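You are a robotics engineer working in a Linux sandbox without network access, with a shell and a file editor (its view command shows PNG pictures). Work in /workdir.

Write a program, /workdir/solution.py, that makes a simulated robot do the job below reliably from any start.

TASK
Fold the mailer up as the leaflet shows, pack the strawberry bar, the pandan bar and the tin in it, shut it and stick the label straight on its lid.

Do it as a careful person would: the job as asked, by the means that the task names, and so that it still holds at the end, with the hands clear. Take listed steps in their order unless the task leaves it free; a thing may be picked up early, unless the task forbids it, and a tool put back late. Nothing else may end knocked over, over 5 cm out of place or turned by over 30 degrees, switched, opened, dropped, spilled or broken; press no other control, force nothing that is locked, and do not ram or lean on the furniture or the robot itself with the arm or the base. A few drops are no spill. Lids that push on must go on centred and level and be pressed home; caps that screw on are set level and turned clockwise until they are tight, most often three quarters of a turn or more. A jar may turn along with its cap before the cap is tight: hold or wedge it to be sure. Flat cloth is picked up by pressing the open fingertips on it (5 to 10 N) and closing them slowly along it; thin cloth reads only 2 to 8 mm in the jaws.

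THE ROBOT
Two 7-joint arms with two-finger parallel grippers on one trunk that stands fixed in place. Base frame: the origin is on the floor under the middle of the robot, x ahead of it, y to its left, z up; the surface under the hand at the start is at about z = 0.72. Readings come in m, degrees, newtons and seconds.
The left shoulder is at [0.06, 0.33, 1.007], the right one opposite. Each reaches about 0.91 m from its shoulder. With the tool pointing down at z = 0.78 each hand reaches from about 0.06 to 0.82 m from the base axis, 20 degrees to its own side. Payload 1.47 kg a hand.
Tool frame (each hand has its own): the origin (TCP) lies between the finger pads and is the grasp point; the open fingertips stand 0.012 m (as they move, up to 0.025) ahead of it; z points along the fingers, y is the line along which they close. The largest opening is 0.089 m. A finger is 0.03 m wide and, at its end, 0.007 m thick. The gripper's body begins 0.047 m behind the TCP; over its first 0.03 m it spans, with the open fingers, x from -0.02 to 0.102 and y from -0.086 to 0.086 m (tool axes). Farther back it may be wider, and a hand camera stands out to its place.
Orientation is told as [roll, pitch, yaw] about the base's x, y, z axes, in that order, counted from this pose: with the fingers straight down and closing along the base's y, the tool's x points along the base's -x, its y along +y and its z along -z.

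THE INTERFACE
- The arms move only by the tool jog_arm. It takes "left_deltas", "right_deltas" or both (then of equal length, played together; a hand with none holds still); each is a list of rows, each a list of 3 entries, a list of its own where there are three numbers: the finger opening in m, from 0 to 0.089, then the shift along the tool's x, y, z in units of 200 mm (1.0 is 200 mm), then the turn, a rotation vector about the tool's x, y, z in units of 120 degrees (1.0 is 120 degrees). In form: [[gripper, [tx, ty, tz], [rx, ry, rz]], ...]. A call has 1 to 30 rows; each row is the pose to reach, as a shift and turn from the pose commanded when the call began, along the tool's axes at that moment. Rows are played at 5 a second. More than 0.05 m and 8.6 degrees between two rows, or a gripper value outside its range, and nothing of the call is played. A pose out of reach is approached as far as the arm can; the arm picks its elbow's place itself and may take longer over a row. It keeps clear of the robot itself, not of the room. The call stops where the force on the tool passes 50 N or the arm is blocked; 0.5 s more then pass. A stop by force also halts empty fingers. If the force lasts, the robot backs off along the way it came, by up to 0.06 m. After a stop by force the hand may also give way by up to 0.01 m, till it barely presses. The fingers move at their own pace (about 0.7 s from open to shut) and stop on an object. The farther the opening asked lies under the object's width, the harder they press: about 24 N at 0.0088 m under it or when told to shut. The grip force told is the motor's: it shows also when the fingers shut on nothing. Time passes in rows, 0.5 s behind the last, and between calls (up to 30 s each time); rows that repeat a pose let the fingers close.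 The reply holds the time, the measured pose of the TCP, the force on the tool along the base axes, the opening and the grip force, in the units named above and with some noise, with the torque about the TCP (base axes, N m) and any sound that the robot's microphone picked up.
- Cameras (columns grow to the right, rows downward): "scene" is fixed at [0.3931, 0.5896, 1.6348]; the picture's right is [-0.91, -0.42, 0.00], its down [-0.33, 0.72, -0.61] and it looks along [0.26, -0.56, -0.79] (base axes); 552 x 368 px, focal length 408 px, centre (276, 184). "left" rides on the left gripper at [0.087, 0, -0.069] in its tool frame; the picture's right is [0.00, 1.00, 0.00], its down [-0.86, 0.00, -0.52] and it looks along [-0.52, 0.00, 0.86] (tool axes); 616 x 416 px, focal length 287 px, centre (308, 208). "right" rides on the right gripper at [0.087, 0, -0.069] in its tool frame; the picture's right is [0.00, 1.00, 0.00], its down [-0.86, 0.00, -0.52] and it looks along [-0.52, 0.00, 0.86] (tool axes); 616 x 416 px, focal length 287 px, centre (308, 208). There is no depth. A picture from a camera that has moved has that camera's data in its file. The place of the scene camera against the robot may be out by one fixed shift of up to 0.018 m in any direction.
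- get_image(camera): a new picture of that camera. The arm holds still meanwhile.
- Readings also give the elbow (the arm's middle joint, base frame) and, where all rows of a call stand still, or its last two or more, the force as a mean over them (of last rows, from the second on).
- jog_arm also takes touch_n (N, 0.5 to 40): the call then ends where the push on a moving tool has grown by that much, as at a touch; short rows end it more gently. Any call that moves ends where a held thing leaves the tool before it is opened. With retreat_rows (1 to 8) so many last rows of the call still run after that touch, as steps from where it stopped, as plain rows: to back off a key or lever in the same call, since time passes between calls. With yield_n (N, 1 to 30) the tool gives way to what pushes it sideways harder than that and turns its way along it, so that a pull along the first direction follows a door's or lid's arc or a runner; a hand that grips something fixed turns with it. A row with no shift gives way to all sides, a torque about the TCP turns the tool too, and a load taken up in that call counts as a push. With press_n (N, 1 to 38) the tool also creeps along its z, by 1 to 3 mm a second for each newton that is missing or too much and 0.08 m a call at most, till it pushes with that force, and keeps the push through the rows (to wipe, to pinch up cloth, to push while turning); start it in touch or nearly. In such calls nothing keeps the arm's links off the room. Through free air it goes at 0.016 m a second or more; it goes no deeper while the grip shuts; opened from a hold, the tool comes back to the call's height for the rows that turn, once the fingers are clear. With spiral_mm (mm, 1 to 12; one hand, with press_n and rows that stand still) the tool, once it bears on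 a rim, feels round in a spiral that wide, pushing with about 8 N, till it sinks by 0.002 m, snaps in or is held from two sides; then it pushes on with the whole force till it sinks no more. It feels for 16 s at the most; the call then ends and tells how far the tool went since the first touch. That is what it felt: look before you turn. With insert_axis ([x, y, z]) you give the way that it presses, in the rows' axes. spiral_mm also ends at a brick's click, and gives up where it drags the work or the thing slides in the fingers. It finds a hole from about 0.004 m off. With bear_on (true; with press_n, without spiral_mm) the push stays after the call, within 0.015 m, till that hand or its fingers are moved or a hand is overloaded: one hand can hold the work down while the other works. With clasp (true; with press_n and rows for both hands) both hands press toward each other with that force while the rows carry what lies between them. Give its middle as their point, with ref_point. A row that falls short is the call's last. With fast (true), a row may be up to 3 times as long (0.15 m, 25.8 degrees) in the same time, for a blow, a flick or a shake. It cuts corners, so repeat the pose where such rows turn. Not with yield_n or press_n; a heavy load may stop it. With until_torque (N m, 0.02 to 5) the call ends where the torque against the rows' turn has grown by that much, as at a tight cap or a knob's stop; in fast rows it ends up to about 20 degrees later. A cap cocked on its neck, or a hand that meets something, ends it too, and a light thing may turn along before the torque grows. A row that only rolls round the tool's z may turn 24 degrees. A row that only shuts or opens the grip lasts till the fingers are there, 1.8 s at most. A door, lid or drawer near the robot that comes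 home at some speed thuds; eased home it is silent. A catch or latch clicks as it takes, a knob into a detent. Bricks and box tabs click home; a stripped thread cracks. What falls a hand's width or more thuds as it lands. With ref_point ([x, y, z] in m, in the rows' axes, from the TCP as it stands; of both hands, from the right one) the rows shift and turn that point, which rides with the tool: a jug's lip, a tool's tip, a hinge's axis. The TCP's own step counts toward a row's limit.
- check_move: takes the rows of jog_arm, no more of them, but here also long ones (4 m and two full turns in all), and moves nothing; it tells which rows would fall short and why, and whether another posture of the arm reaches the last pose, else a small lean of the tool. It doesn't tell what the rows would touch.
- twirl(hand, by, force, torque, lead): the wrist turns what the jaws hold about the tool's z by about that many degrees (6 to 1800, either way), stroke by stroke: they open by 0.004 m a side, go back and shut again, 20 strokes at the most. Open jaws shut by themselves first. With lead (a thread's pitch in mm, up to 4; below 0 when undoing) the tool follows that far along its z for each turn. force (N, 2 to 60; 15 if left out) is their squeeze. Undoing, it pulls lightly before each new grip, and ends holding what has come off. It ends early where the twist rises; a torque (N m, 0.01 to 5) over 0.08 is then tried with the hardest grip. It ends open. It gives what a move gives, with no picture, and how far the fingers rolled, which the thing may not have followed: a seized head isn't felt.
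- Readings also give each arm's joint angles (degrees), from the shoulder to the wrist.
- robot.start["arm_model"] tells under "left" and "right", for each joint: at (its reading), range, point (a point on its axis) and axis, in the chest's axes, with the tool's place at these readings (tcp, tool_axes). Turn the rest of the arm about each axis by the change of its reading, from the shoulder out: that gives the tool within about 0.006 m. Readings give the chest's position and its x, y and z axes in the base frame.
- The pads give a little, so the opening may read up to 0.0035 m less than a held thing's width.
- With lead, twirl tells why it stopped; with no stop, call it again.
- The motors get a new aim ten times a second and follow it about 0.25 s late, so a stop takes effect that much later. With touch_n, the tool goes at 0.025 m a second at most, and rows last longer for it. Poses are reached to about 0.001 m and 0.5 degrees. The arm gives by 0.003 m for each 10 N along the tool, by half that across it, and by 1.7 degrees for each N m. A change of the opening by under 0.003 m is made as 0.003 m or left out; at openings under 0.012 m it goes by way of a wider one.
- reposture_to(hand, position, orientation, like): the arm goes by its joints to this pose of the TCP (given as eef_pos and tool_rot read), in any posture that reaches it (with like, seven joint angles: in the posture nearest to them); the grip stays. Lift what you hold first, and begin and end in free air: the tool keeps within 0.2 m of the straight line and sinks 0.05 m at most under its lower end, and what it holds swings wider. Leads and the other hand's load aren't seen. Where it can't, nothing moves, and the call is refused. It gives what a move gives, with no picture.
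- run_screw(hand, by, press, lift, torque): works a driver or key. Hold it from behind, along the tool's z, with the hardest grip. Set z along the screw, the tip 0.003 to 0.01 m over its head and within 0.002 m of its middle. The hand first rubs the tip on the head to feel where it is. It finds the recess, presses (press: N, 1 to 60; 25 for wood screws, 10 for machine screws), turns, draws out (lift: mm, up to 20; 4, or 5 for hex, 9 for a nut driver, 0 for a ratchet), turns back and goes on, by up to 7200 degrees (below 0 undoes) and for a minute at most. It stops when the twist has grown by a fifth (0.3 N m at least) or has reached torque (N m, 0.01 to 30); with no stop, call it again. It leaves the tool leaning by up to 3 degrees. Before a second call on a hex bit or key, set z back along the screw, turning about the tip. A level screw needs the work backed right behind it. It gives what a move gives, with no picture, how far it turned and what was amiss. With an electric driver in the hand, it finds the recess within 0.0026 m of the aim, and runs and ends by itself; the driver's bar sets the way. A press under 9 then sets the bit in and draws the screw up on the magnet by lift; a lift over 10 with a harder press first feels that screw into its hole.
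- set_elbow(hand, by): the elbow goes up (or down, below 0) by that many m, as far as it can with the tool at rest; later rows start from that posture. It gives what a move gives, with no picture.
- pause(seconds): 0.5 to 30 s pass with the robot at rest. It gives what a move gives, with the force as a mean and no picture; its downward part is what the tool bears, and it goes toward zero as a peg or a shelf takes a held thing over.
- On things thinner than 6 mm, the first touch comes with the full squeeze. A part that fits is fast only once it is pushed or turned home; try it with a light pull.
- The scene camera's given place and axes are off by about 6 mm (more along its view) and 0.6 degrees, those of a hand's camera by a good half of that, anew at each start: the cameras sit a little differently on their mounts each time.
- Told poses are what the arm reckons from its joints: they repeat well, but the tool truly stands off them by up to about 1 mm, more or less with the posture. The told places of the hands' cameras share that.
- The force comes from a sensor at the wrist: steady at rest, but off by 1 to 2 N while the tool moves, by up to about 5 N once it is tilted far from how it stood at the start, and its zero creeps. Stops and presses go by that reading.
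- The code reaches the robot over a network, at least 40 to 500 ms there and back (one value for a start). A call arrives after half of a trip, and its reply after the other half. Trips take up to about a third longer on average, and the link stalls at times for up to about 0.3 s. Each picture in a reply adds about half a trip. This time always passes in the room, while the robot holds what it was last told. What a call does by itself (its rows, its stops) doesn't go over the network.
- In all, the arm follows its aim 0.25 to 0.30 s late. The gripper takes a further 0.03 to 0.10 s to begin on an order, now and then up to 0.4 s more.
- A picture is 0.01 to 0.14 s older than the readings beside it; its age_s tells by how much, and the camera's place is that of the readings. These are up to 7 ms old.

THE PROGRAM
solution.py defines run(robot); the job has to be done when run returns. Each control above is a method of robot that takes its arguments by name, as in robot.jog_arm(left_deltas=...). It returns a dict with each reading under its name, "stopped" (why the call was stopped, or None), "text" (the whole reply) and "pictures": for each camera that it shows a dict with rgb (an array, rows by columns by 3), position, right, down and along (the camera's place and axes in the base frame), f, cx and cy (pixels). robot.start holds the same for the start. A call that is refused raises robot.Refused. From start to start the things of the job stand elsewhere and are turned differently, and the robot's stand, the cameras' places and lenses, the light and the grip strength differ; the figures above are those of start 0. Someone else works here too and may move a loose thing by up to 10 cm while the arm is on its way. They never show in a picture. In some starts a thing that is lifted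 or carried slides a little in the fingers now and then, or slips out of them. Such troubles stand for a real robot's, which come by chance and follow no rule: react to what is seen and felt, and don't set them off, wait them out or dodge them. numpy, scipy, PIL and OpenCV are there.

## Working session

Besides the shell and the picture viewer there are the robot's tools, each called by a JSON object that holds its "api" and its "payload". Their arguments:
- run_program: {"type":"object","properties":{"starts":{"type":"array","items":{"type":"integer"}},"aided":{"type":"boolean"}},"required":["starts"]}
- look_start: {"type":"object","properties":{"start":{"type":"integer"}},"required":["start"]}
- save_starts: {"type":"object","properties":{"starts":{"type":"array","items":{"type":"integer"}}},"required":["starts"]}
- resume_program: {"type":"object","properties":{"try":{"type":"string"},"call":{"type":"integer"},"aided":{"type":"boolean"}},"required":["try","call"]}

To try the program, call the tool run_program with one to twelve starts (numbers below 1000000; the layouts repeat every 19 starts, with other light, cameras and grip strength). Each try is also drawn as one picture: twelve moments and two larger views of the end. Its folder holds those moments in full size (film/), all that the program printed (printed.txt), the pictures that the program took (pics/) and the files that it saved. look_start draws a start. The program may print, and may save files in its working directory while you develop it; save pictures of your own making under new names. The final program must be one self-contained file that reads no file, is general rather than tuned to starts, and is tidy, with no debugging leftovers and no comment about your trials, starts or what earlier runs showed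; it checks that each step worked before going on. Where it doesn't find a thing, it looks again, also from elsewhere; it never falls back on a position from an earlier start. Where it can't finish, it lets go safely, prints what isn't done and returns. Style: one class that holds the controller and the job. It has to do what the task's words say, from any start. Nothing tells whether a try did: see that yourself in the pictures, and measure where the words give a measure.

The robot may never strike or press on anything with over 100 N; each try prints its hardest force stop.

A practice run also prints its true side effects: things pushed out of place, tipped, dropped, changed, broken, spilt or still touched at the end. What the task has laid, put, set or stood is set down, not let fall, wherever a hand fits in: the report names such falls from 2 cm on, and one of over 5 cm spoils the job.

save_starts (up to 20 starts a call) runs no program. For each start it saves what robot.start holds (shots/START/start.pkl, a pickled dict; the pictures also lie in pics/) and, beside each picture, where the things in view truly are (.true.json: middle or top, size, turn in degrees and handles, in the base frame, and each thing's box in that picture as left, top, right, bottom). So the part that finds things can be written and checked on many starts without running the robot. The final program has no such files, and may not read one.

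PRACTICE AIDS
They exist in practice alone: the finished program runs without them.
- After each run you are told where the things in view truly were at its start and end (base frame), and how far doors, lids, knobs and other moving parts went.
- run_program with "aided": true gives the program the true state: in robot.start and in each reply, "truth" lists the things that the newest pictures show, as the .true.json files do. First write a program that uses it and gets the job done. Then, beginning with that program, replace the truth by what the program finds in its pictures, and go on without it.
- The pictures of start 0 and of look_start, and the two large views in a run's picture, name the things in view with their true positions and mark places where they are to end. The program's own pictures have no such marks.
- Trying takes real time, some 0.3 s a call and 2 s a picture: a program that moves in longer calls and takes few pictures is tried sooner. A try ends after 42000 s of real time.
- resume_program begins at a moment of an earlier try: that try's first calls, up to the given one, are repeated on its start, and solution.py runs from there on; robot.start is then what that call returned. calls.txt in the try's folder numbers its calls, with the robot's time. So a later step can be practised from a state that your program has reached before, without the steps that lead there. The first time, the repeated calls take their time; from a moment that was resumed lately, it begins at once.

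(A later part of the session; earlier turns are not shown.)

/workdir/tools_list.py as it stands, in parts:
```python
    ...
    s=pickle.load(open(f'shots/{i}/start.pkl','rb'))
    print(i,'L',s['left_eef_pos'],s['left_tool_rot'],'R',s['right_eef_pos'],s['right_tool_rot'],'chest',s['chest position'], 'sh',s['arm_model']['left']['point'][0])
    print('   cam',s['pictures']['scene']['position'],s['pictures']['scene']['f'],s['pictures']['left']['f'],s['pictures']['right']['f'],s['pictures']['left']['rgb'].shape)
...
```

View /workdir/v/a.png

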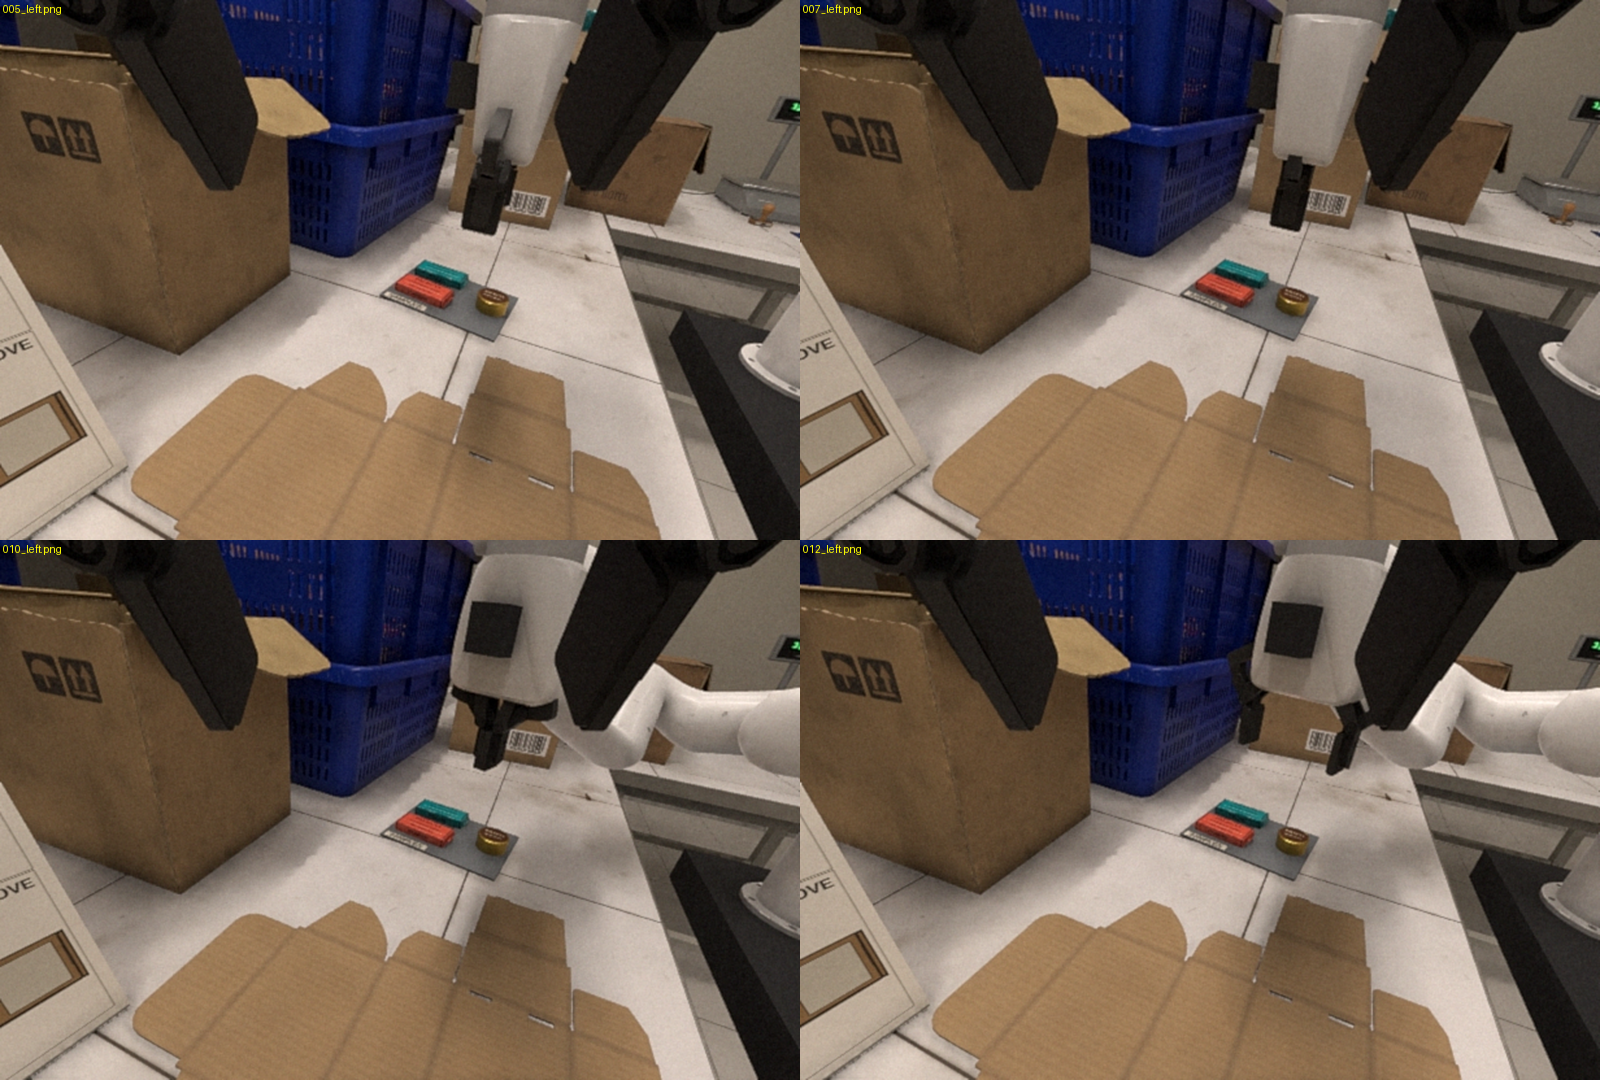

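View /workdir/v/b.png

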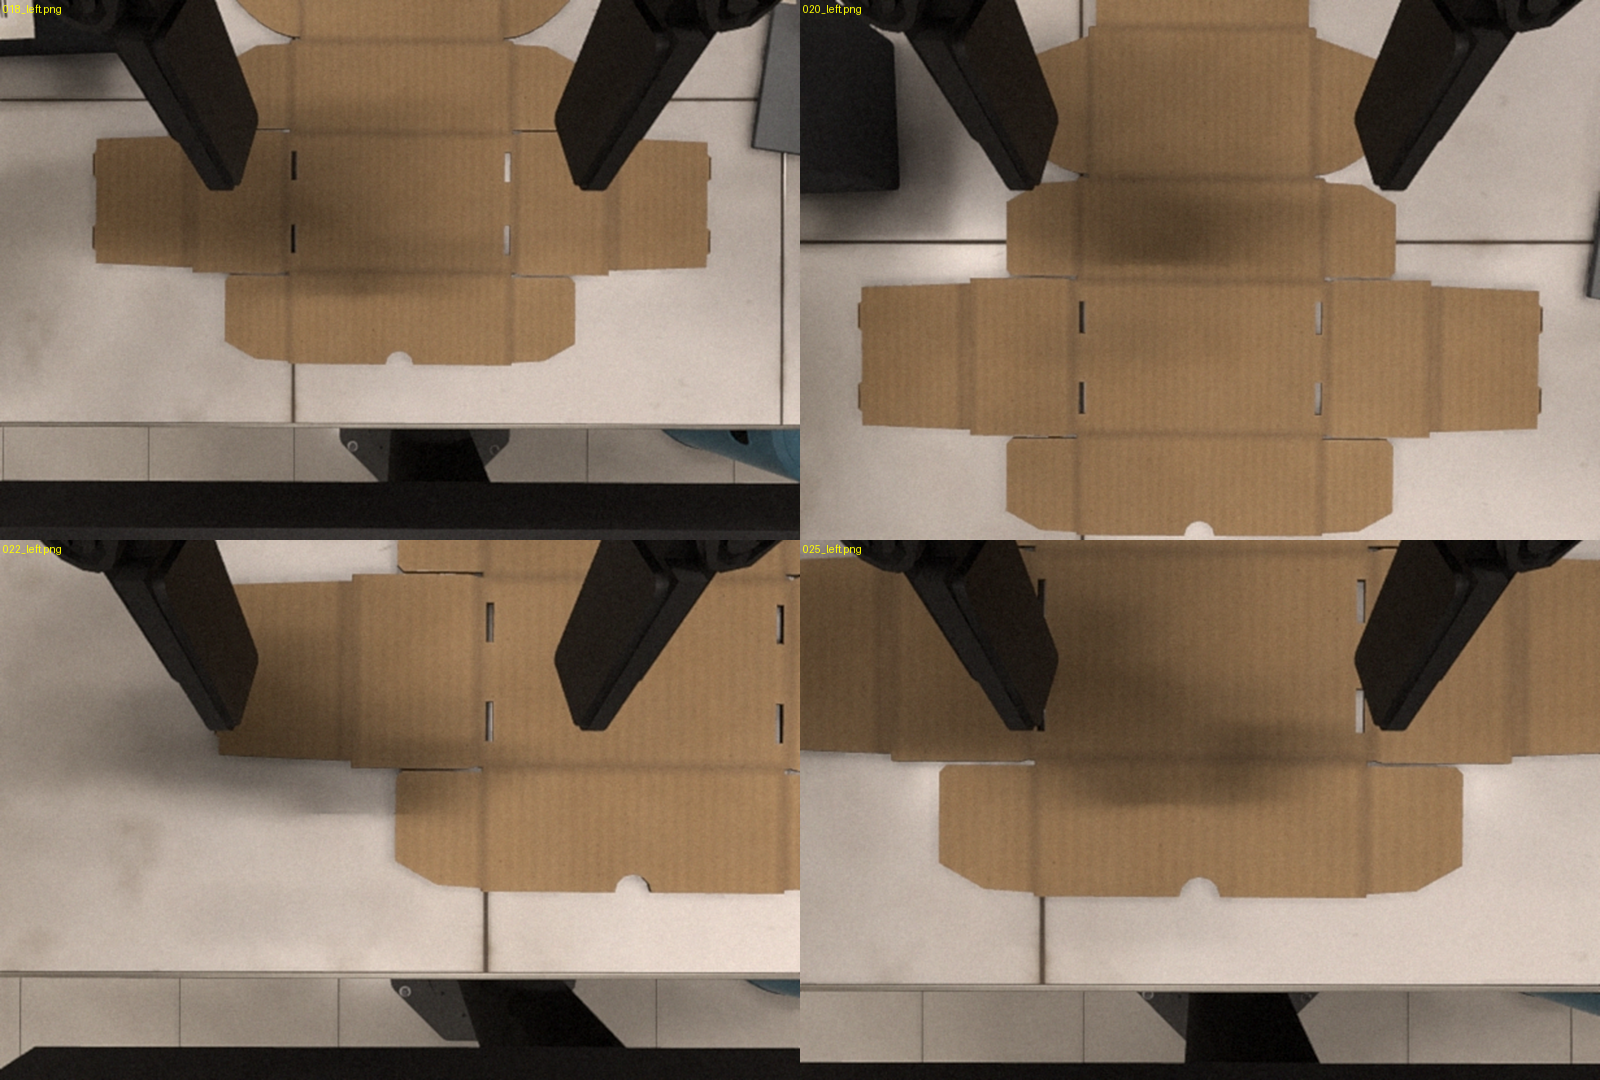

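```bash
cd /workdir; cat > vis.py <<'E'
import json,numpy as np,cv2
from PIL import Image
def load(f):
    d=json.load(open(f[:-4]+'.json')); d={k:(np.array(v) if isinstance(v,list) else v) for k,v in d.items()}
    d['rgb']=np.array(Image.open(f).convert('RGB')); return d
def proj(p,X):
    D=np.asarray(X,float)-p['position']; z=D@p['along']
    return np.stack([p['cx']+p['f']*(D@p['right'])/z,p['cy']+p['f']*(D@p['down'])/z],-1)
def rect(p,o,ex,ey,us,vs):
    U,V=np.meshgrid(us,vs); X=np.array(o)+U[...,None]*np.array(ex)+V[...,None]*np.array(ey)
    q=proj(p,X).astype(np.float32)-0.5
    return cv2.remap(p['rgb'],q[...,0],q[...,1],cv2.INTER_CUBIC)
def grid(im,us,vs,step=0.01):
    im=im.copy(); ov=im.copy()
    for ax,a in enumerate((us,vs)):
        for t in np.arange(np.ceil(min(a)/step),np.floor(max(a)/step)+1):
            i=int(np.argmin(abs(a-t*step))); col=(255,255,0) if t%5==0 else (0,255,255)
            if ax==0:
                cv2.line(ov,(i,0),(i,im.shape[0]),col,1)
                if t%5==0: cv2.putText(im,str(int(round(t*step*1000))),(i+2,12),0,0.45,(255,0,0),1);cv2.putText(ov,str(int(round(t*step*1000))),(i+2,12),0,0.45,(255,0,0),1)
            else:
                cv2.line(ov,(0,i),(im.shape[1],i),col,1)
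                if t%5==0: cv2.putText(im,str(int(round(t*step*1000))),(2,i-2),0,0.45,(255,0,0),1);cv2.putText(ov,str(int(round(t*step*1000))),(2,i-2),0,0.45,(255,0,0),1)
    return cv2.addWeighted(im,0.75,ov,0.25,0)
E
python3 - <<'E'
from vis import *
p=load('runs/003_start8/pics/020_left.png')
us=np.arange(0.27,-0.27,-0.0003); vs=np.arange(0.27,-0.14,-0.0003)
a=np.radians(-0.3)
im=rect(p,[0.415,0.062,0.723],[-np.sin(a),np.cos(a),0],[np.cos(a),np.sin(a),0],us,vs)
Image.fromarray(grid(im,us,vs)).save('v/a.png')
p=load('runs/002_start0/pics/012_left.png')
us=np.arange(0.27,-0.27,-0.0004); vs=np.arange(0.33,-0.14,-0.0004)
a=np.radians(17.9)
im=rect(p,[0.498,0.005,0.723],[-np.sin(a),np.cos(a),0],[np.cos(a),np.sin(a),0],us,vs)
Image.fromarray(grid(im,us,vs)).save('v/b.png')
E
```

```text
(no output)
```

View /workdir/v/a.png

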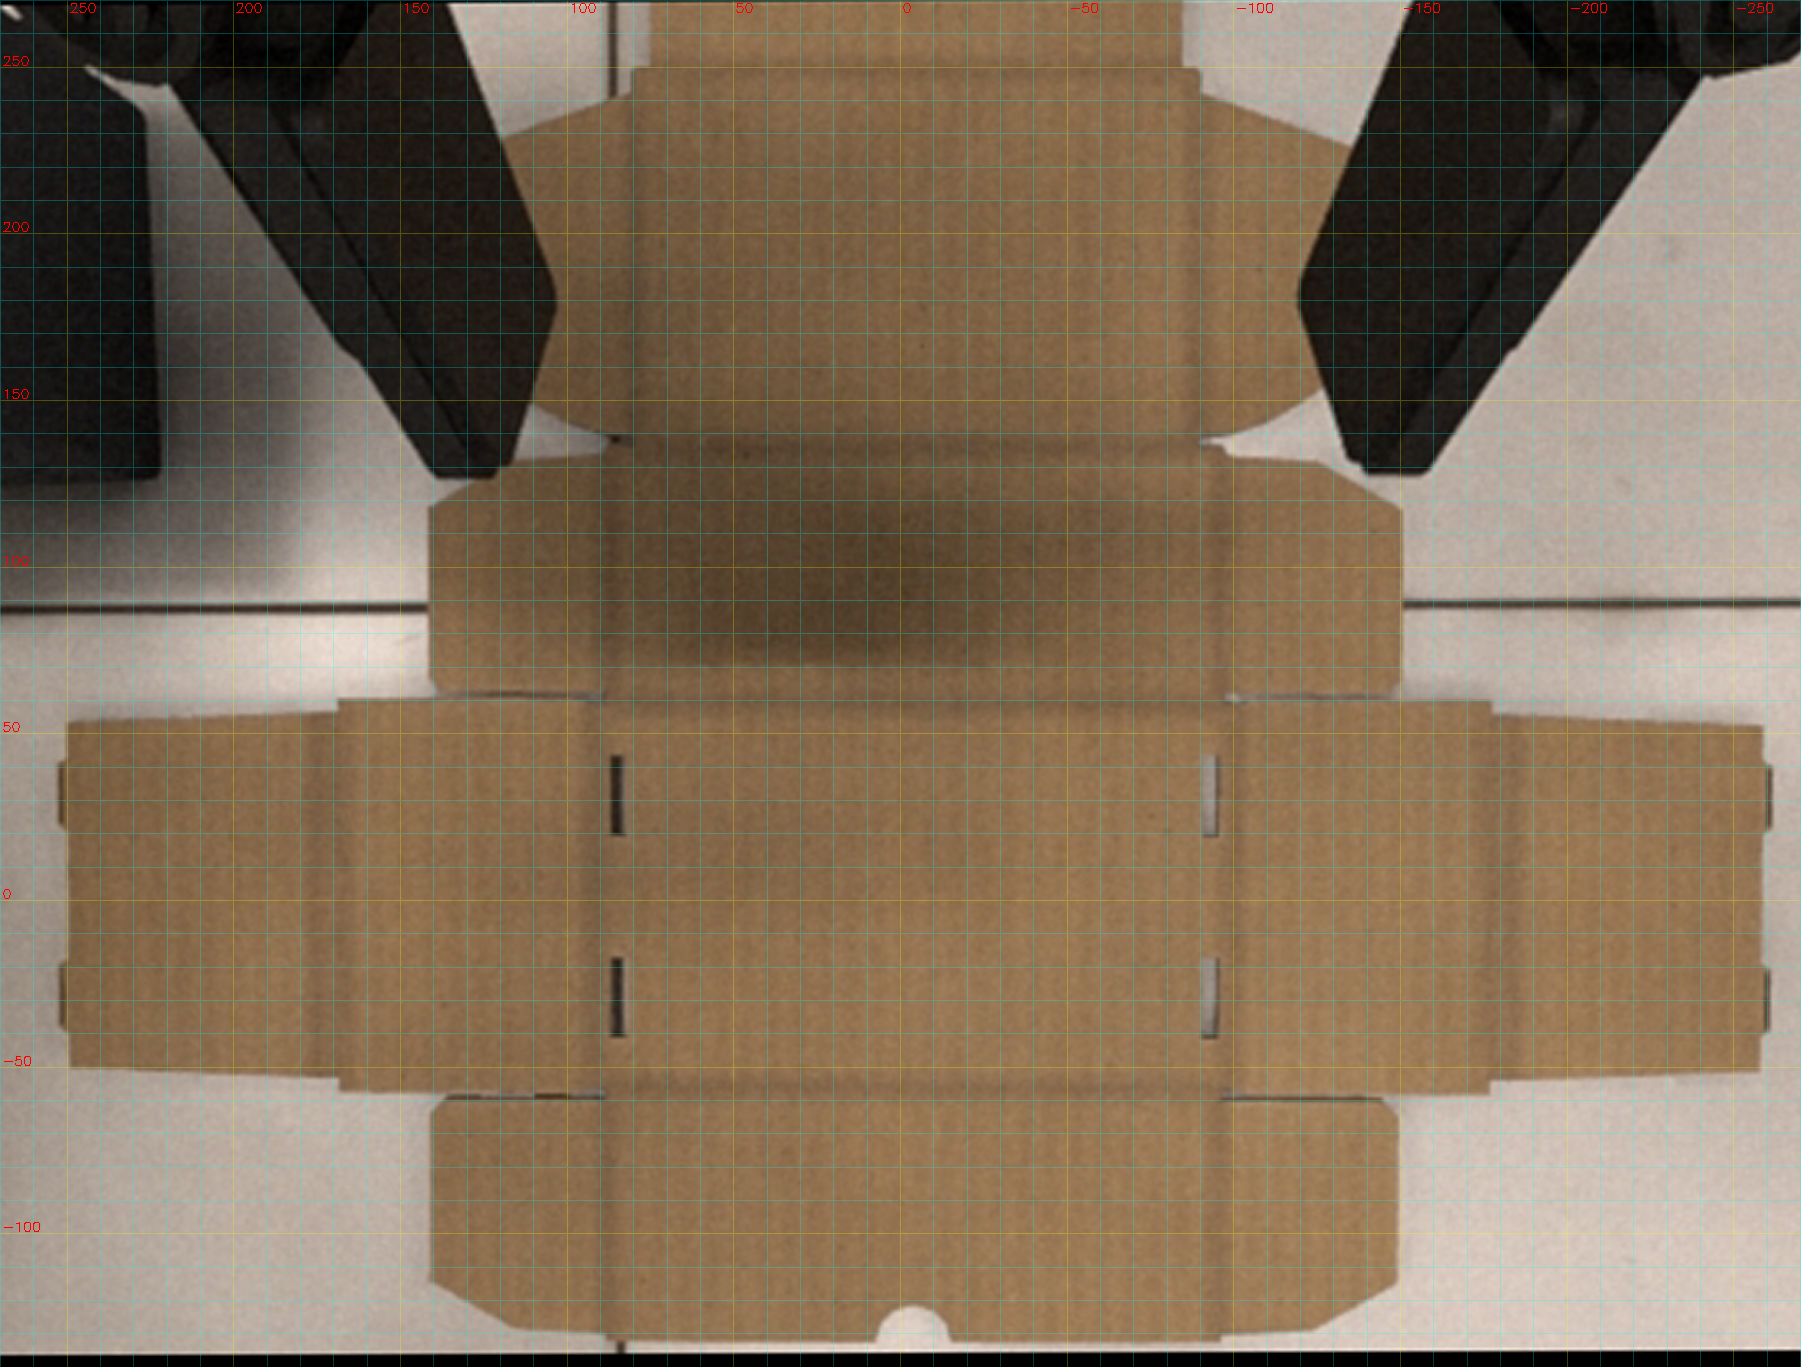

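View /workdir/v/b.png

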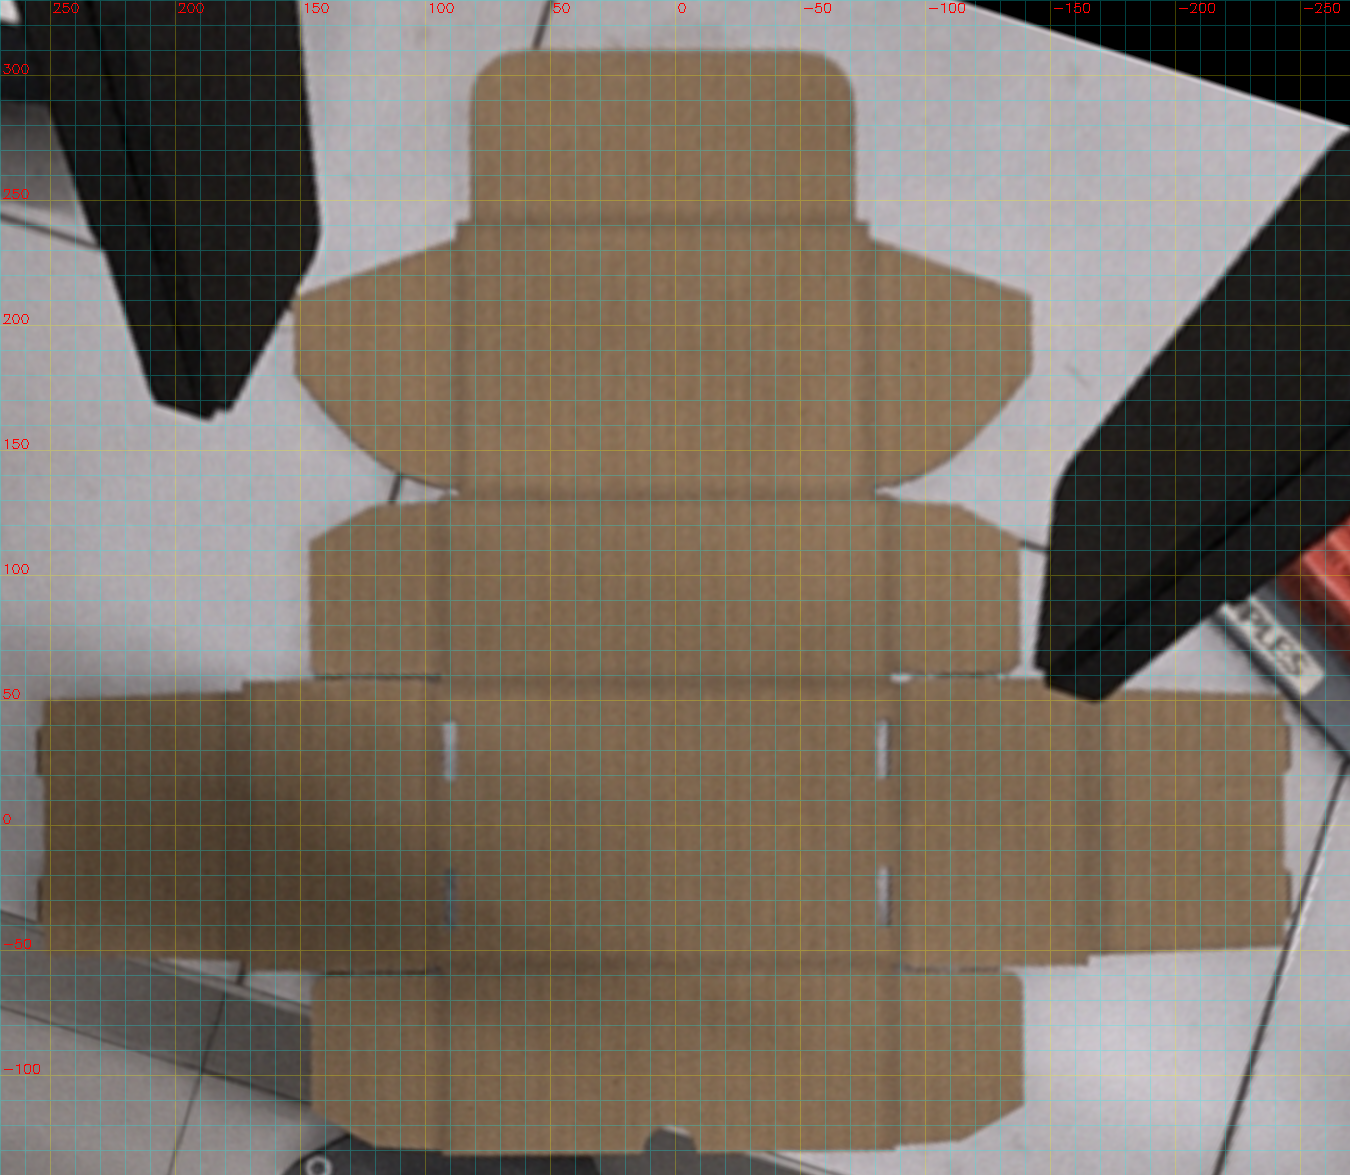

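```bash
cd /workdir; cat > lib1.py <<'E'
import numpy as np, cv2
from scipy.spatial.transform import Rotation as Rot
R0=np.diag([-1.,1.,-1.])
HANDS=('left','right')
def rot(axis,deg):
    a={'x':[1,0,0],'y':[0,1,0],'z':[0,0,1]}[axis] if isinstance(axis,str) else np.array(axis)/np.linalg.norm(axis)
    return Rot.from_rotvec(np.array(a,float)*deg,degrees=True).as_matrix()
def rpy(r,p,y): return Rot.from_euler('xyz',[r,p,y],degrees=True).as_matrix()@R0
def tipz(g): return -0.0299+np.sqrt(0.055**2-(g/2-0.009)**2)
def att(yaw,lean=0,toward=0):
    """fingers down, yawed; the wrist leans by lean toward the compass direction toward"""
    t=np.radians(toward)
    return rot([-np.sin(t),np.cos(t),0],lean)@rot('z',yaw)@R0
class Ctl:
    def __init__(s,robot):
        s.r=robot; s.o=robot.start
        s.p={};s.R={};s.g={}
        for h in HANDS:
            s.sync(h); s.g[h]=min(0.089,robot.start[h+'_grip_width']+0.0003)
        s.T={}; s.note(robot.start)
        s.MR=np.eye(3); s.Mp=np.zeros(3)
    def note(s,o):
        s.o=o
        s.new=set()
        for t in o.get('truth',[]) or []: s.T[t['name']]=t; s.new.add(t['name'])
    def frame(s,x,y,yaw): s.MR=rot('z',yaw); s.Mp=np.array([x,y,0.72])
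    def frame_true(s):
        m=s.T['mailer']; s.frame(*m['centre'][:2],(m['yaw']+180)%180-90)
    def sync(s,h):
        s.p[h]=np.array(s.o[h+'_eef_pos']); s.R[h]=rpy(*s.o[h+'_tool_rot'])
    def W(s,tip,R,g=0.,off=(0,0,0)):
        """world TCP pose from fingertip point (mm, mailer frame)"""
        Rw=s.MR@R; p=s.Mp+s.MR@(np.array(tip,float)/1000)-Rw@(np.array([0,0,tipz(g)])+np.array(off)/1000)
        return (p,Rw,g)
    def tip(s,h):
        R=rpy(*s.o[h+'_tool_rot']); p=np.array(s.o[h+'_eef_pos'])+R@[0,0,tipz(s.o[h+'_grip_width'])]
        return s.MR.T@(p-s.Mp)*1000
    def F(s,h): return s.MR.T@np.array(s.o[h+'_contact_force'])
    def play(s,left=None,right=None,step=0.03,ang=7.5,settle=0,**kw):
        W={h:list(w) for h,w in (('left',left),('right',right)) if w}
        n=max(len(w) for w in W.values())
        for w in W.values(): w+= [w[-1]]*(n-len(w))
        cur={h:(s.p[h],s.R[h],s.g[h]) for h in W}; rows={h:[] for h in W}
        for i in range(n):
            k=1
            for h in W:
                p,R,g=W[h][i]
                k=max(k,np.ceil(np.linalg.norm(p-cur[h][0])/step-1e-6),np.ceil(Rot.from_matrix(cur[h][1].T@R).magnitude()*57.3/ang-1e-3))
            for h in W:
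                p,R,g=W[h][i]; w=Rot.from_matrix(cur[h][1].T@R).as_rotvec()
                for j in range(1,int(k)+1):
                    rows[h].append((cur[h][0]+(p-cur[h][0])*j/k,cur[h][1]@Rot.from_rotvec(w*j/k).as_matrix(),g))
                cur[h]=W[h][i]
        for h in W: rows[h]+=[rows[h][-1]]*settle
        N=len(next(iter(rows.values()))); per=int(np.ceil(N/np.ceil(N/22)))
        for a in range(0,N,per):
            args={}
            for h in W:
                args[h+'_deltas']=[[float(g),(s.R[h].T@(p-s.p[h])/0.2).tolist(),(Rot.from_matrix(s.R[h].T@R).as_rotvec(degrees=True)/120).tolist()] for p,R,g in rows[h][a:a+per]]
            o=s.r.jog_arm(**args,**kw); s.note(o)
            for h in W: s.p[h],s.R[h],s.g[h]=rows[h][a:a+per][-1]
            bad=False
            for h in W:
                e=np.linalg.norm(np.array(o[h+'_eef_pos'])-s.p[h]); ea=Rot.from_matrix(rpy(*o[h+'_tool_rot']).T@s.R[h]).magnitude()*57.3
                if o['stopped'] or 'press_n' in kw or e>0.012 or ea>5:
                    if not('touch_n' in kw or 'press_n' in kw): print('!! off',h,round(e*1000,1),round(ea,1),o['stopped'],s.extra(o))
                    s.sync(h); bad=True
            if bad: break
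        return o
    def extra(s,o):
        return [l for l in o['text'].split('\n') if not l.startswith(('left_','right_','chest','time_s')) and 'joints allow' not in l]
    def angles(s):
        A={n[7:].replace(' wall','').replace('left ','L').replace('right ','R').replace(' ',''):s.T[n]['now'] for n in sorted(s.new) if 'now' in s.T[n] and abs(s.T[n]['now'])>0.6}
        return A
    def show(s,tag='',hands=HANDS):
        m=s.T.get('mailer',{})
        print(f"{tag} t={s.o['time_s']}",*[f"{h[0]} {np.round(s.tip(h),1)} F{np.round(s.F(h),1)}" for h in hands],s.angles(),(m.get('centre'),m.get('yaw'),m.get('tilt')) if 'mailer' in s.new else '',s.extra(s.o) or '')
    def pic(s,cam):
        o=s.r.get_image(camera=cam)
        for t in o.get('truth',[]) or []: s.T[t['name']]=t
        s.new={t['name'] for t in o.get('truth',[]) or []}
        return o['pictures'][cam]
E
cat > mk.sh <<'E'
#!/bin/bash
cat lib1.py $1 > solution.py
E
chmod +x mk.sh
cat > e1.py <<'E'
def run(robot):
    c=Ctl(robot); c.frame_true()
    Rr=att(0,30,-90); Rl=att(0)
    c.play(right=[c.W([25,-60,60],Rr)],left=[c.W([-138,50,150],Rl)]); c.show('above')
    c.play(right=[c.W([25,-60,-3],Rr)],touch_n=3); c.show('touch')
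    c.play(right=[(c.p['right'],c.R['right'],0)]*8,press_n=15,bear_on=True); c.show('bear')
    c.play(left=[c.W([-153,50,15],Rl)]); c.show('l above')
    c.play(left=[c.W([-153,50,-3],Rl)],touch_n=2,step=0.002); c.show('l touch')
    z=c.tip('left')[2]+1.0
    c.play(left=[c.W([-153,50,z],Rl)],settle=2); c.show('l up')
    c.play(left=[c.W([-140,50,z],Rl)],touch_n=2,step=0.001); c.show('l side')
    c.pic('left'); c.pic('right')
    x=c.tip('left')[0]
    r=-x-15-56.4-0.3
    for a in (2,5,10,15,20,30):
        c.play(left=[c.W([-56.4-15-r*np.cos(np.radians(a)),50,z+r*np.sin(np.radians(a))],Rl)],step=0.003,settle=2); c.show(f'a{a}')
    c.pic('left');c.show()
E
./mk.sh e1.py
```

```text
(no output)
```

{"api": "run_program", "payload": {"starts": [8], "aided": true}}

```text
start 8: the program ran to its end; ended at 26 s after 16 calls; force stops 0; side effects: mailer is still touched; picture: runs/004_start8/film.png
truly, at the start (base frame, m): mailer middle [0.415, 0.062, 0.721], turned -90.0 degrees; strawberry bar middle [0.591, -0.286, 0.735], turned 170.0 degrees; mailer inside top [0.419, 0.062, 0.723], turned -90.0 degrees; pandan bar middle [0.58, -0.359, 0.735], turned 173.0 degrees; tin middle [0.479, -0.305, 0.738], turned 172.0 degrees; label middle [0.549, 0.342, 0.795], turned -88.0 degrees; mailer left back ear middle [0.508, 0.177, 0.721], turned to 0.0 degrees (shut 90.0, open 0.0); mailer left lid wing middle [0.601, 0.171, 0.721], turned to 0.0 degrees (shut 90.0, open 0.0); mailer back wall middle [0.509, 0.061, 0.721], turned to -0.0 degrees (shut 90.0, open 0.0); mailer left outer wall middle [0.415, 0.193, 0.721], turned to -0.0 degrees (shut 90.0, open 0.0); mailer left wall top middle [0.416, 0.234, 0.721], turned to 0.0 degrees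 (shut 90.0, open 0.0); mailer lid middle [0.601, 0.061, 0.721], turned to -0.0 degrees (shut 90.0, open 0.0); label feeder middle [0.586, 0.343, 0.757], turned -88.0 degrees; mailer left inner wall middle [0.416, 0.274, 0.721], turned to 0.0 degrees (shut 90.0, open 0.0); mailer left front ear middle [0.323, 0.178, 0.721], turned to -0.0 degrees (shut 90.0, open 0.0); mailer tuck flap middle [0.69, 0.06, 0.721], turned to -0.0 degrees (shut 90.0, open 0.0)
truly, at the end (base frame, m): mailer middle [0.417, 0.065, 0.721], turned -90.0 degrees; strawberry bar middle [0.591, -0.286, 0.735], turned 170.0 degrees; mailer inside top [0.421, 0.065, 0.723], turned -90.0 degrees; pandan bar middle [0.58, -0.359, 0.735], turned 173.0 degrees; label middle [0.549, 0.342, 0.795], turned -88.0 degrees; mailer right outer wall middle [0.416, -0.066, 0.721], turned to 0.0 degrees (shut 90.0, open 0.0); mailer right back ear middle [0.508, -0.051, 0.722], turned to 0.0 degrees (shut 90.0, open 0.0); mailer front wall middle [0.323, 0.065, 0.722], turned to 0.1 degrees (shut 90.0, open 0.0); mailer back wall middle [0.511, 0.064, 0.721], turned to 0.0 degrees (shut 90.0, open 0.0); mailer left front ear middle [0.325, 0.181, 0.722], turned to 0.0 degrees (shut 90.0, open 0.0); mailer right wall top middle [0.415, -0.107, 0.722], turned to -0.0 degrees (shut 90.0, open 0.0); mailer right front ear middle [0.323, -0.05, 0.722], turned to 0.0 degrees (shut 90.0, open 0.0); mailer right inner wall middle [0.415, -0.147, 0.722], turned to -0.0 degrees (shut 90.0, open 0.0); mailer right lid wing middle [0.602, -0.047, 0.722], turned to 0.0 degrees (shut 90.0, open 0.0); mailer left outer wall middle [0.418, 0.196, 0.722], turned to -0.0 degrees (shut 90.0, open 0.0); mailer lid middle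 [0.603, 0.063, 0.721], turned to -0.0 degrees (shut 90.0, open 0.0)
truly, parts that move: mailer left back ear turns from 90 (shut) to 0 (open) degrees: 0 at the start, 0 to 0 on the way, 0 at the end; mailer left lid wing turns from 90 (shut) to 0 (open) degrees: 0 at the start, 0 to 0 on the way, 0 at the end; mailer back wall turns from 90 (shut) to 0 (open) degrees: -0 at the start, -0 to -0 on the way, 0 at the end; mailer left outer wall turns from 90 (shut) to 0 (open) degrees: -0 at the start, -0 to -0 on the way, -0 at the end; mailer left wall top turns from 90 (shut) to 0 (open) degrees: 0 at the start, 0 to 0 on the way, 0 at the end; mailer lid turns from 90 (shut) to 0 (open) degrees: -0 at the start, -0 to -0 on the way, -0 at the end; mailer left inner wall turns from 90 (shut) to 0 (open) degrees: 0 at the start, 0 to 0 on the way, 0 at the end; mailer left front ear turns from 90 (shut) to 0 (open) degrees: -0 at the start, -0 to -0 on the way, 0 at the end
above t=3.0 l [-138.3   50.3  150. ] F[0.2 0.  0.1] r [ 25.3 -60.1  59.6] F[ 0.5 -0.3  0. ] {} ([0.415, 0.062, 0.721], -90.0, 0) 
touch t=6.2 l [-137.9   50.2  150.2] F[0.1 0.1 0. ] r [ 24.7 -59.7   4.9] F[-0.3 -0.9  1.8] {} ([0.415, 0.062, 0.721], -90.0, 0) ["stopped in row 3 (right hand): the force on the tool changed by as much as was asked; the commanded pose now lies on the row's line, as far along as the tool got"]
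bear t=8.4 l [-138.1   50.1  150.3] F[0.2 0.  0.2] r [ 26.4 -57.1   3.7] F[-2.3 -4.9 14.1] {} ([0.416, 0.064, 0.721], -90.0, 0) 
l above t=10.0 l [-152.8   49.7   14.8] F[ 0.3 -0.3  0.3] r [ 26.4 -57.1   3.6] F[-1.7 -4.4 13.3] {} ([0.416, 0.064, 0.721], -90.0, 0) 
l touch t=12.5 l [-1.535e+02  4.980e+01 -1.000e-01] F[0.2 0.2 0.3] r [ 26.4 -57.    3.7] F[-2.1 -4.8 14.1] {} ([0.416, 0.064, 0.721], -90.0, 0) ["stopped in row 9 (left hand): the force on the tool changed by as much as was asked; the commanded pose now lies on the row's line, as far along as the tool got"]
l up t=13.8 l [-152.8   50.1    0.9] F[-0.1  0.1  0. ] r [ 26.4 -57.    3.7] F[-2.1 -4.8 14.1] {} ([0.416, 0.064, 0.721], -90.0, 0) 
l side t=16.4 l [-145.1   50.2    0.9] F[-0.2  0.   0.2] r [ 26.6 -56.8   3.6] F[-2.1 -4.6 14.2] {} ([0.417, 0.065, 0.721], -90.0, 0) ["stopped in row 11 (left hand): the force on the tool changed by as much as was asked; the commanded pose now lies on the row's line, as far along as the tool got"]
a2 t=17.9 l [-145.7   50.5    3.1] F[-0.1 -0.1 -0.1] r [ 26.6 -56.8   3.6] F[-2.1 -4.6 14.1] {} ([0.417, 0.065, 0.721], -90.0, 0) 
a5 t=19.4 l [-144.2   49.9    7.3] F[0.1 0.  0.2] r [ 26.7 -56.8   3.7] F[-1.4 -4.1 13.1] {} ([0.417, 0.065, 0.721], -90.0, 0) 
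a10 t=21.0 l [-144.3   50.3   13.6] F[-0.1  0.   0. ] r [ 26.7 -56.7   3.7] F[-2.  -4.6 14. ] {} ([0.417, 0.065, 0.721], -90.0, 0) 
a15 t=22.6 l [-142.4   50.2   20. ] F[-0.1 -0.1  0.1] r [ 26.7 -56.7   3.7] F[-2.  -4.5 14.1] {} ([0.417, 0.065, 0.721], -90.0, 0) 
a20 t=24.2 l [-140.6   50.3   25.4] F[ 0.  -0.1 -0.1] r [ 26.7 -56.7   3.7] F[-1.9 -4.5 14. ] {} ([0.417, 0.065, 0.721], -90.0, 0) 
a30 t=26.2 l [-135.4   50.    37.7] F[ 0.  -0.1  0. ] r [ 26.7 -56.6   3.6] F[-2.4 -4.9 14.3] {} ([0.417, 0.065, 0.721], -90.0, 0) 
 t=26.2 l [-135.4   50.    37.7] F[ 0.  -0.1  0. ] r [ 26.7 -56.6   3.6] F[-2.4 -4.9 14.3] {} ([0.417, 0.065, 0.721], -90.0, 0)
```

```bash
cd /workdir; sed -i "s/^HANDS=.*/HANDS=('left','right'); np.set_printoptions(suppress=True)/" lib1.py
python3 - <<'E'
s=open('/workdir/lib1.py').read()
s=s.replace("s.extra(s.o) or '')","[e[:60] for e in s.extra(s.o)] or '')")
open('/workdir/lib1.py','w').write(s)
E
cat > e1.py <<'E'
def run(robot):
    c=Ctl(robot); c.frame_true()
    Rr=att(0,30,-90); Rl=att(0)
    c.play(right=[c.W([25,-60,15],Rr)],left=[c.W([-153,50,15],Rl)]); c.show('above')
    c.play(right=[c.W([25,-60,1.5],Rr)],left=[c.W([-153,50,0.5],Rl)],step=0.004,settle=2); c.show('hold')
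    c.pic('left'); c.pic('right')
    for x in (-147,-146,-145):
        c.play(left=[c.W([x,50,0.5],Rl)],step=0.002,settle=2); c.show(f'x{x}')
    r=145-16-56.4; z=0.5
    for a in (3,6,10,20,30,45):
        c.play(left=[c.W([-56.4-16-r*np.cos(np.radians(a)),50,z+r*np.sin(np.radians(a))],Rl)],step=0.003,settle=2); c.show(f'a{a}')
    c.pic('left');c.show()
E
./mk.sh e1.py
```

```text
(no output)
```

{"api": "run_program", "payload": {"starts": [8], "aided": true}}

```text
start 8: the program ran to its end; ended at 20 s after 14 calls; force stops 0; side effects: mailer is still touched; picture: runs/005_start8/film.png
truly, at the start (base frame, m): mailer middle [0.415, 0.062, 0.721], turned -90.0 degrees; strawberry bar middle [0.591, -0.286, 0.735], turned 170.0 degrees; mailer inside top [0.419, 0.062, 0.723], turned -90.0 degrees; pandan bar middle [0.58, -0.359, 0.735], turned 173.0 degrees; tin middle [0.479, -0.305, 0.738], turned 172.0 degrees; label middle [0.549, 0.342, 0.795], turned -88.0 degrees; mailer left back ear middle [0.508, 0.177, 0.721], turned to 0.0 degrees (shut 90.0, open 0.0); mailer left lid wing middle [0.601, 0.171, 0.721], turned to 0.0 degrees (shut 90.0, open 0.0); mailer back wall middle [0.509, 0.061, 0.721], turned to -0.0 degrees (shut 90.0, open 0.0); mailer left outer wall middle [0.415, 0.193, 0.721], turned to -0.0 degrees (shut 90.0, open 0.0); mailer left wall top middle [0.416, 0.234, 0.721], turned to 0.0 degrees (shut 90.0, open 0.0); mailer lid middle [0.601, 0.061, 0.721], turned to -0.0 degrees (shut 90.0, open 0.0); label feeder middle [0.586, 0.343, 0.757], turned -88.0 degrees; mailer left inner wall middle [0.416, 0.274, 0.721], turned to 0.0 degrees (shut 90.0, open 0.0); mailer left front ear middle [0.323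, 0.178, 0.721], turned to -0.0 degrees (shut 90.0, open 0.0); mailer tuck flap middle [0.69, 0.06, 0.721], turned to -0.0 degrees (shut 90.0, open 0.0)
truly, at the end (base frame, m): mailer middle [0.416, 0.062, 0.721], turned -91.0 degrees; strawberry bar middle [0.591, -0.286, 0.735], turned 170.0 degrees; mailer inside top [0.42, 0.062, 0.723], turned -91.0 degrees; pandan bar middle [0.58, -0.359, 0.735], turned 173.0 degrees; label middle [0.549, 0.342, 0.795], turned -88.0 degrees; mailer right outer wall middle [0.415, -0.069, 0.721], turned to 0.0 degrees (shut 90.0, open 0.0); mailer right back ear middle [0.507, -0.054, 0.722], turned to 0.0 degrees (shut 90.0, open 0.0); mailer front wall middle [0.322, 0.063, 0.722], turned to 1.1 degrees (shut 90.0, open 0.0); mailer back wall middle [0.51, 0.062, 0.721], turned to 0.0 degrees (shut 90.0, open 0.0); mailer left front ear middle [0.324, 0.178, 0.722], turned to 0.0 degrees (shut 90.0, open 0.0); mailer right wall top middle [0.414, -0.109, 0.721], turned to -0.0 degrees (shut 90.0, open 0.0); mailer right front ear middle [0.322, -0.052, 0.722], turned to 0.0 degrees (shut 90.0, open 0.0); mailer right inner wall middle [0.414, -0.15, 0.721], turned to -0.0 degrees (shut 90.0, open 0.0); mailer right lid wing middle [0.601, -0.049, 0.722], turned to 0.0 degrees (shut 90.0, open 0.0); mailer left outer wall middle [0.417, 0.193, 0.722], turned to -0.0 degrees (shut 90.0, open 0.0); mailer lid middle [0.602, 0.061, 0.721], turned to -0.0 degrees (shut 90.0, open 0.0)
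truly, parts that move: mailer left back ear turns from 90 (shut) to 0 (open) degrees: 0 at the start, 0 to 0 on the way, 0 at the end; mailer left lid wing turns from 90 (shut) to 0 (open) degrees: 0 at the start, 0 to 0 on the way, 0 at the end; mailer back wall turns from 90 (shut) to 0 (open) degrees: -0 at the start, -0 to -0 on the way, 0 at the end; mailer left outer wall turns from 90 (shut) to 0 (open) degrees: -0 at the start, -0 to -0 on the way, -0 at the end; mailer left wall top turns from 90 (shut) to 0 (open) degrees: 0 at the start, 0 to 0 on the way, 0 at the end; mailer lid turns from 90 (shut) to 0 (open) degrees: -0 at the start, -0 to -0 on the way, -0 at the end; mailer left inner wall turns from 90 (shut) to 0 (open) degrees: 0 at the start, 0 to 0 on the way, 0 at the end; mailer left front ear turns from 90 (shut) to 0 (open) degrees: -0 at the start, -0 to -0 on the way, 0 at the end
above t=3.0 l [-153.7   49.5   15.8] F[-0.1 -0.1 -0.4] r [ 25.4 -60.4  15.5] F[ 0.2 -0.2  0. ] {} ([0.415, 0.062, 0.721], -90.0, 0) 
hold t=4.8 l [-153.2   50.6    1.3] F[-0.1  0.1  0. ] r [ 24.9 -59.8   4.2] F[-2.4 -3.2  8.2] {} ([0.415, 0.062, 0.721], -90.0, 0) 
x-147 t=6.6 l [-147.5   50.2    0.5] F[-0.3 -0.1  0.1] r [ 24.9 -59.7   4.2] F[-2.4 -3.   8.2] {} ([0.415, 0.062, 0.721], -90.0, 0) 
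x-146 t=7.8 l [-146.7   50.5    0.4] F[-0.5  0.2  0.4] r [ 25.  -59.7   4.2] F[-2.3 -3.1  8.3] {} ([0.415, 0.062, 0.721], -90.0, 0) 
x-145 t=9.1 l [-145.8   50.2    0.2] F[-2.5  1.1  0.4] r [ 25.5 -59.4   4.2] F[-1.7 -2.7  8.1] {} ([0.416, 0.062, 0.721], -90.0, 0) 
a3 t=10.5 l [-144.9   50.2    4.8] F[0. 0. 0.] r [ 25.6 -59.4   4.2] F[-1.5 -2.2  7.8] {'front': 1.1} ([0.416, 0.062, 0.721], -91.0, 0) 
a6 t=11.9 l [-145.2   50.3    8. ] F[-0.2  0.1 -0.1] r [ 25.6 -59.4   4.2] F[-1.3 -2.2  7.7] {'front': 1.1} ([0.416, 0.062, 0.721], -91.0, 0) 
a10 t=13.3 l [-143.9   49.9   13.7] F[ 0.   0.1 -0.1] r [ 25.6 -59.3   4.2] F[-1.4 -2.3  7.6] {'front': 1.1} ([0.416, 0.062, 0.721], -91.0, 0) 
a20 t=15.3 l [-141.4   50.3   26. ] F[-0.1  0.   0. ] r [ 25.6 -59.3   4.2] F[-1.3 -2.1  7.6] {'front': 1.1} ([0.416, 0.062, 0.721], -91.0, 0) 
a30 t=17.3 l [-136.    50.    37.1] F[-0.1  0.  -0.1] r [ 25.6 -59.3   4.2] F[-1.2 -2.2  7.6] {'front': 1.1} ([0.416, 0.062, 0.721], -91.0, 0) 
a45 t=19.8 l [-124.6   50.1   52.1] F[-0.1 -0.1 -0.1] r [ 25.6 -59.3   4.2] F[-1.3 -2.2  7.6] {'front': 1.1} ([0.416, 0.062, 0.721], -91.0, 0) 
 t=19.8 l [-124.6   50.1   52.1] F[-0.1 -0.1 -0.1] r [ 25.6 -59.3   4.2] F[-1.3 -2.2  7.6] {'front': 1.1} ([0.416, 0.062, 0.721], -91.0, 0)
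```

```bash
cd /workdir; cat > e1.py <<'E'
def run(robot):
    c=Ctl(robot); c.frame_true()
    Rr=att(90,20,-90); Rl=att(0)
    c.play(right=[c.W([0,-55,20],Rr,0.08)],left=[c.W([-153,40,15],Rl)]); c.show('above')
    c.play(right=[c.W([0,-55,2.5],Rr,0.08)],left=[c.W([-153,40,0.0],Rl)],step=0.004,settle=2); c.show('hold')
    c.pic('left'); c.pic('right')
    for x in (-146,-144.5):
        c.play(left=[c.W([x,40,0.0],Rl)],step=0.002,settle=1); c.show(f'x{x}')
    z=0
    for a,r in ((3,71.5),(6,71),(10,71),(20,71),(30,71)):
        c.play(left=[c.W([-56.4-16-r*np.cos(np.radians(a)),40,z+r*np.sin(np.radians(a))],Rl)],step=0.003,settle=1); c.show(f'a{a}')
    c.pic('left');c.show()
    c.play(left=[c.W([-150,40,36],Rl)],step=0.003,settle=1); c.show(f'back')
    c.note(robot.pause(seconds=5)); c.show()
E
./mk.sh e1.py
```

```text
(no output)
```

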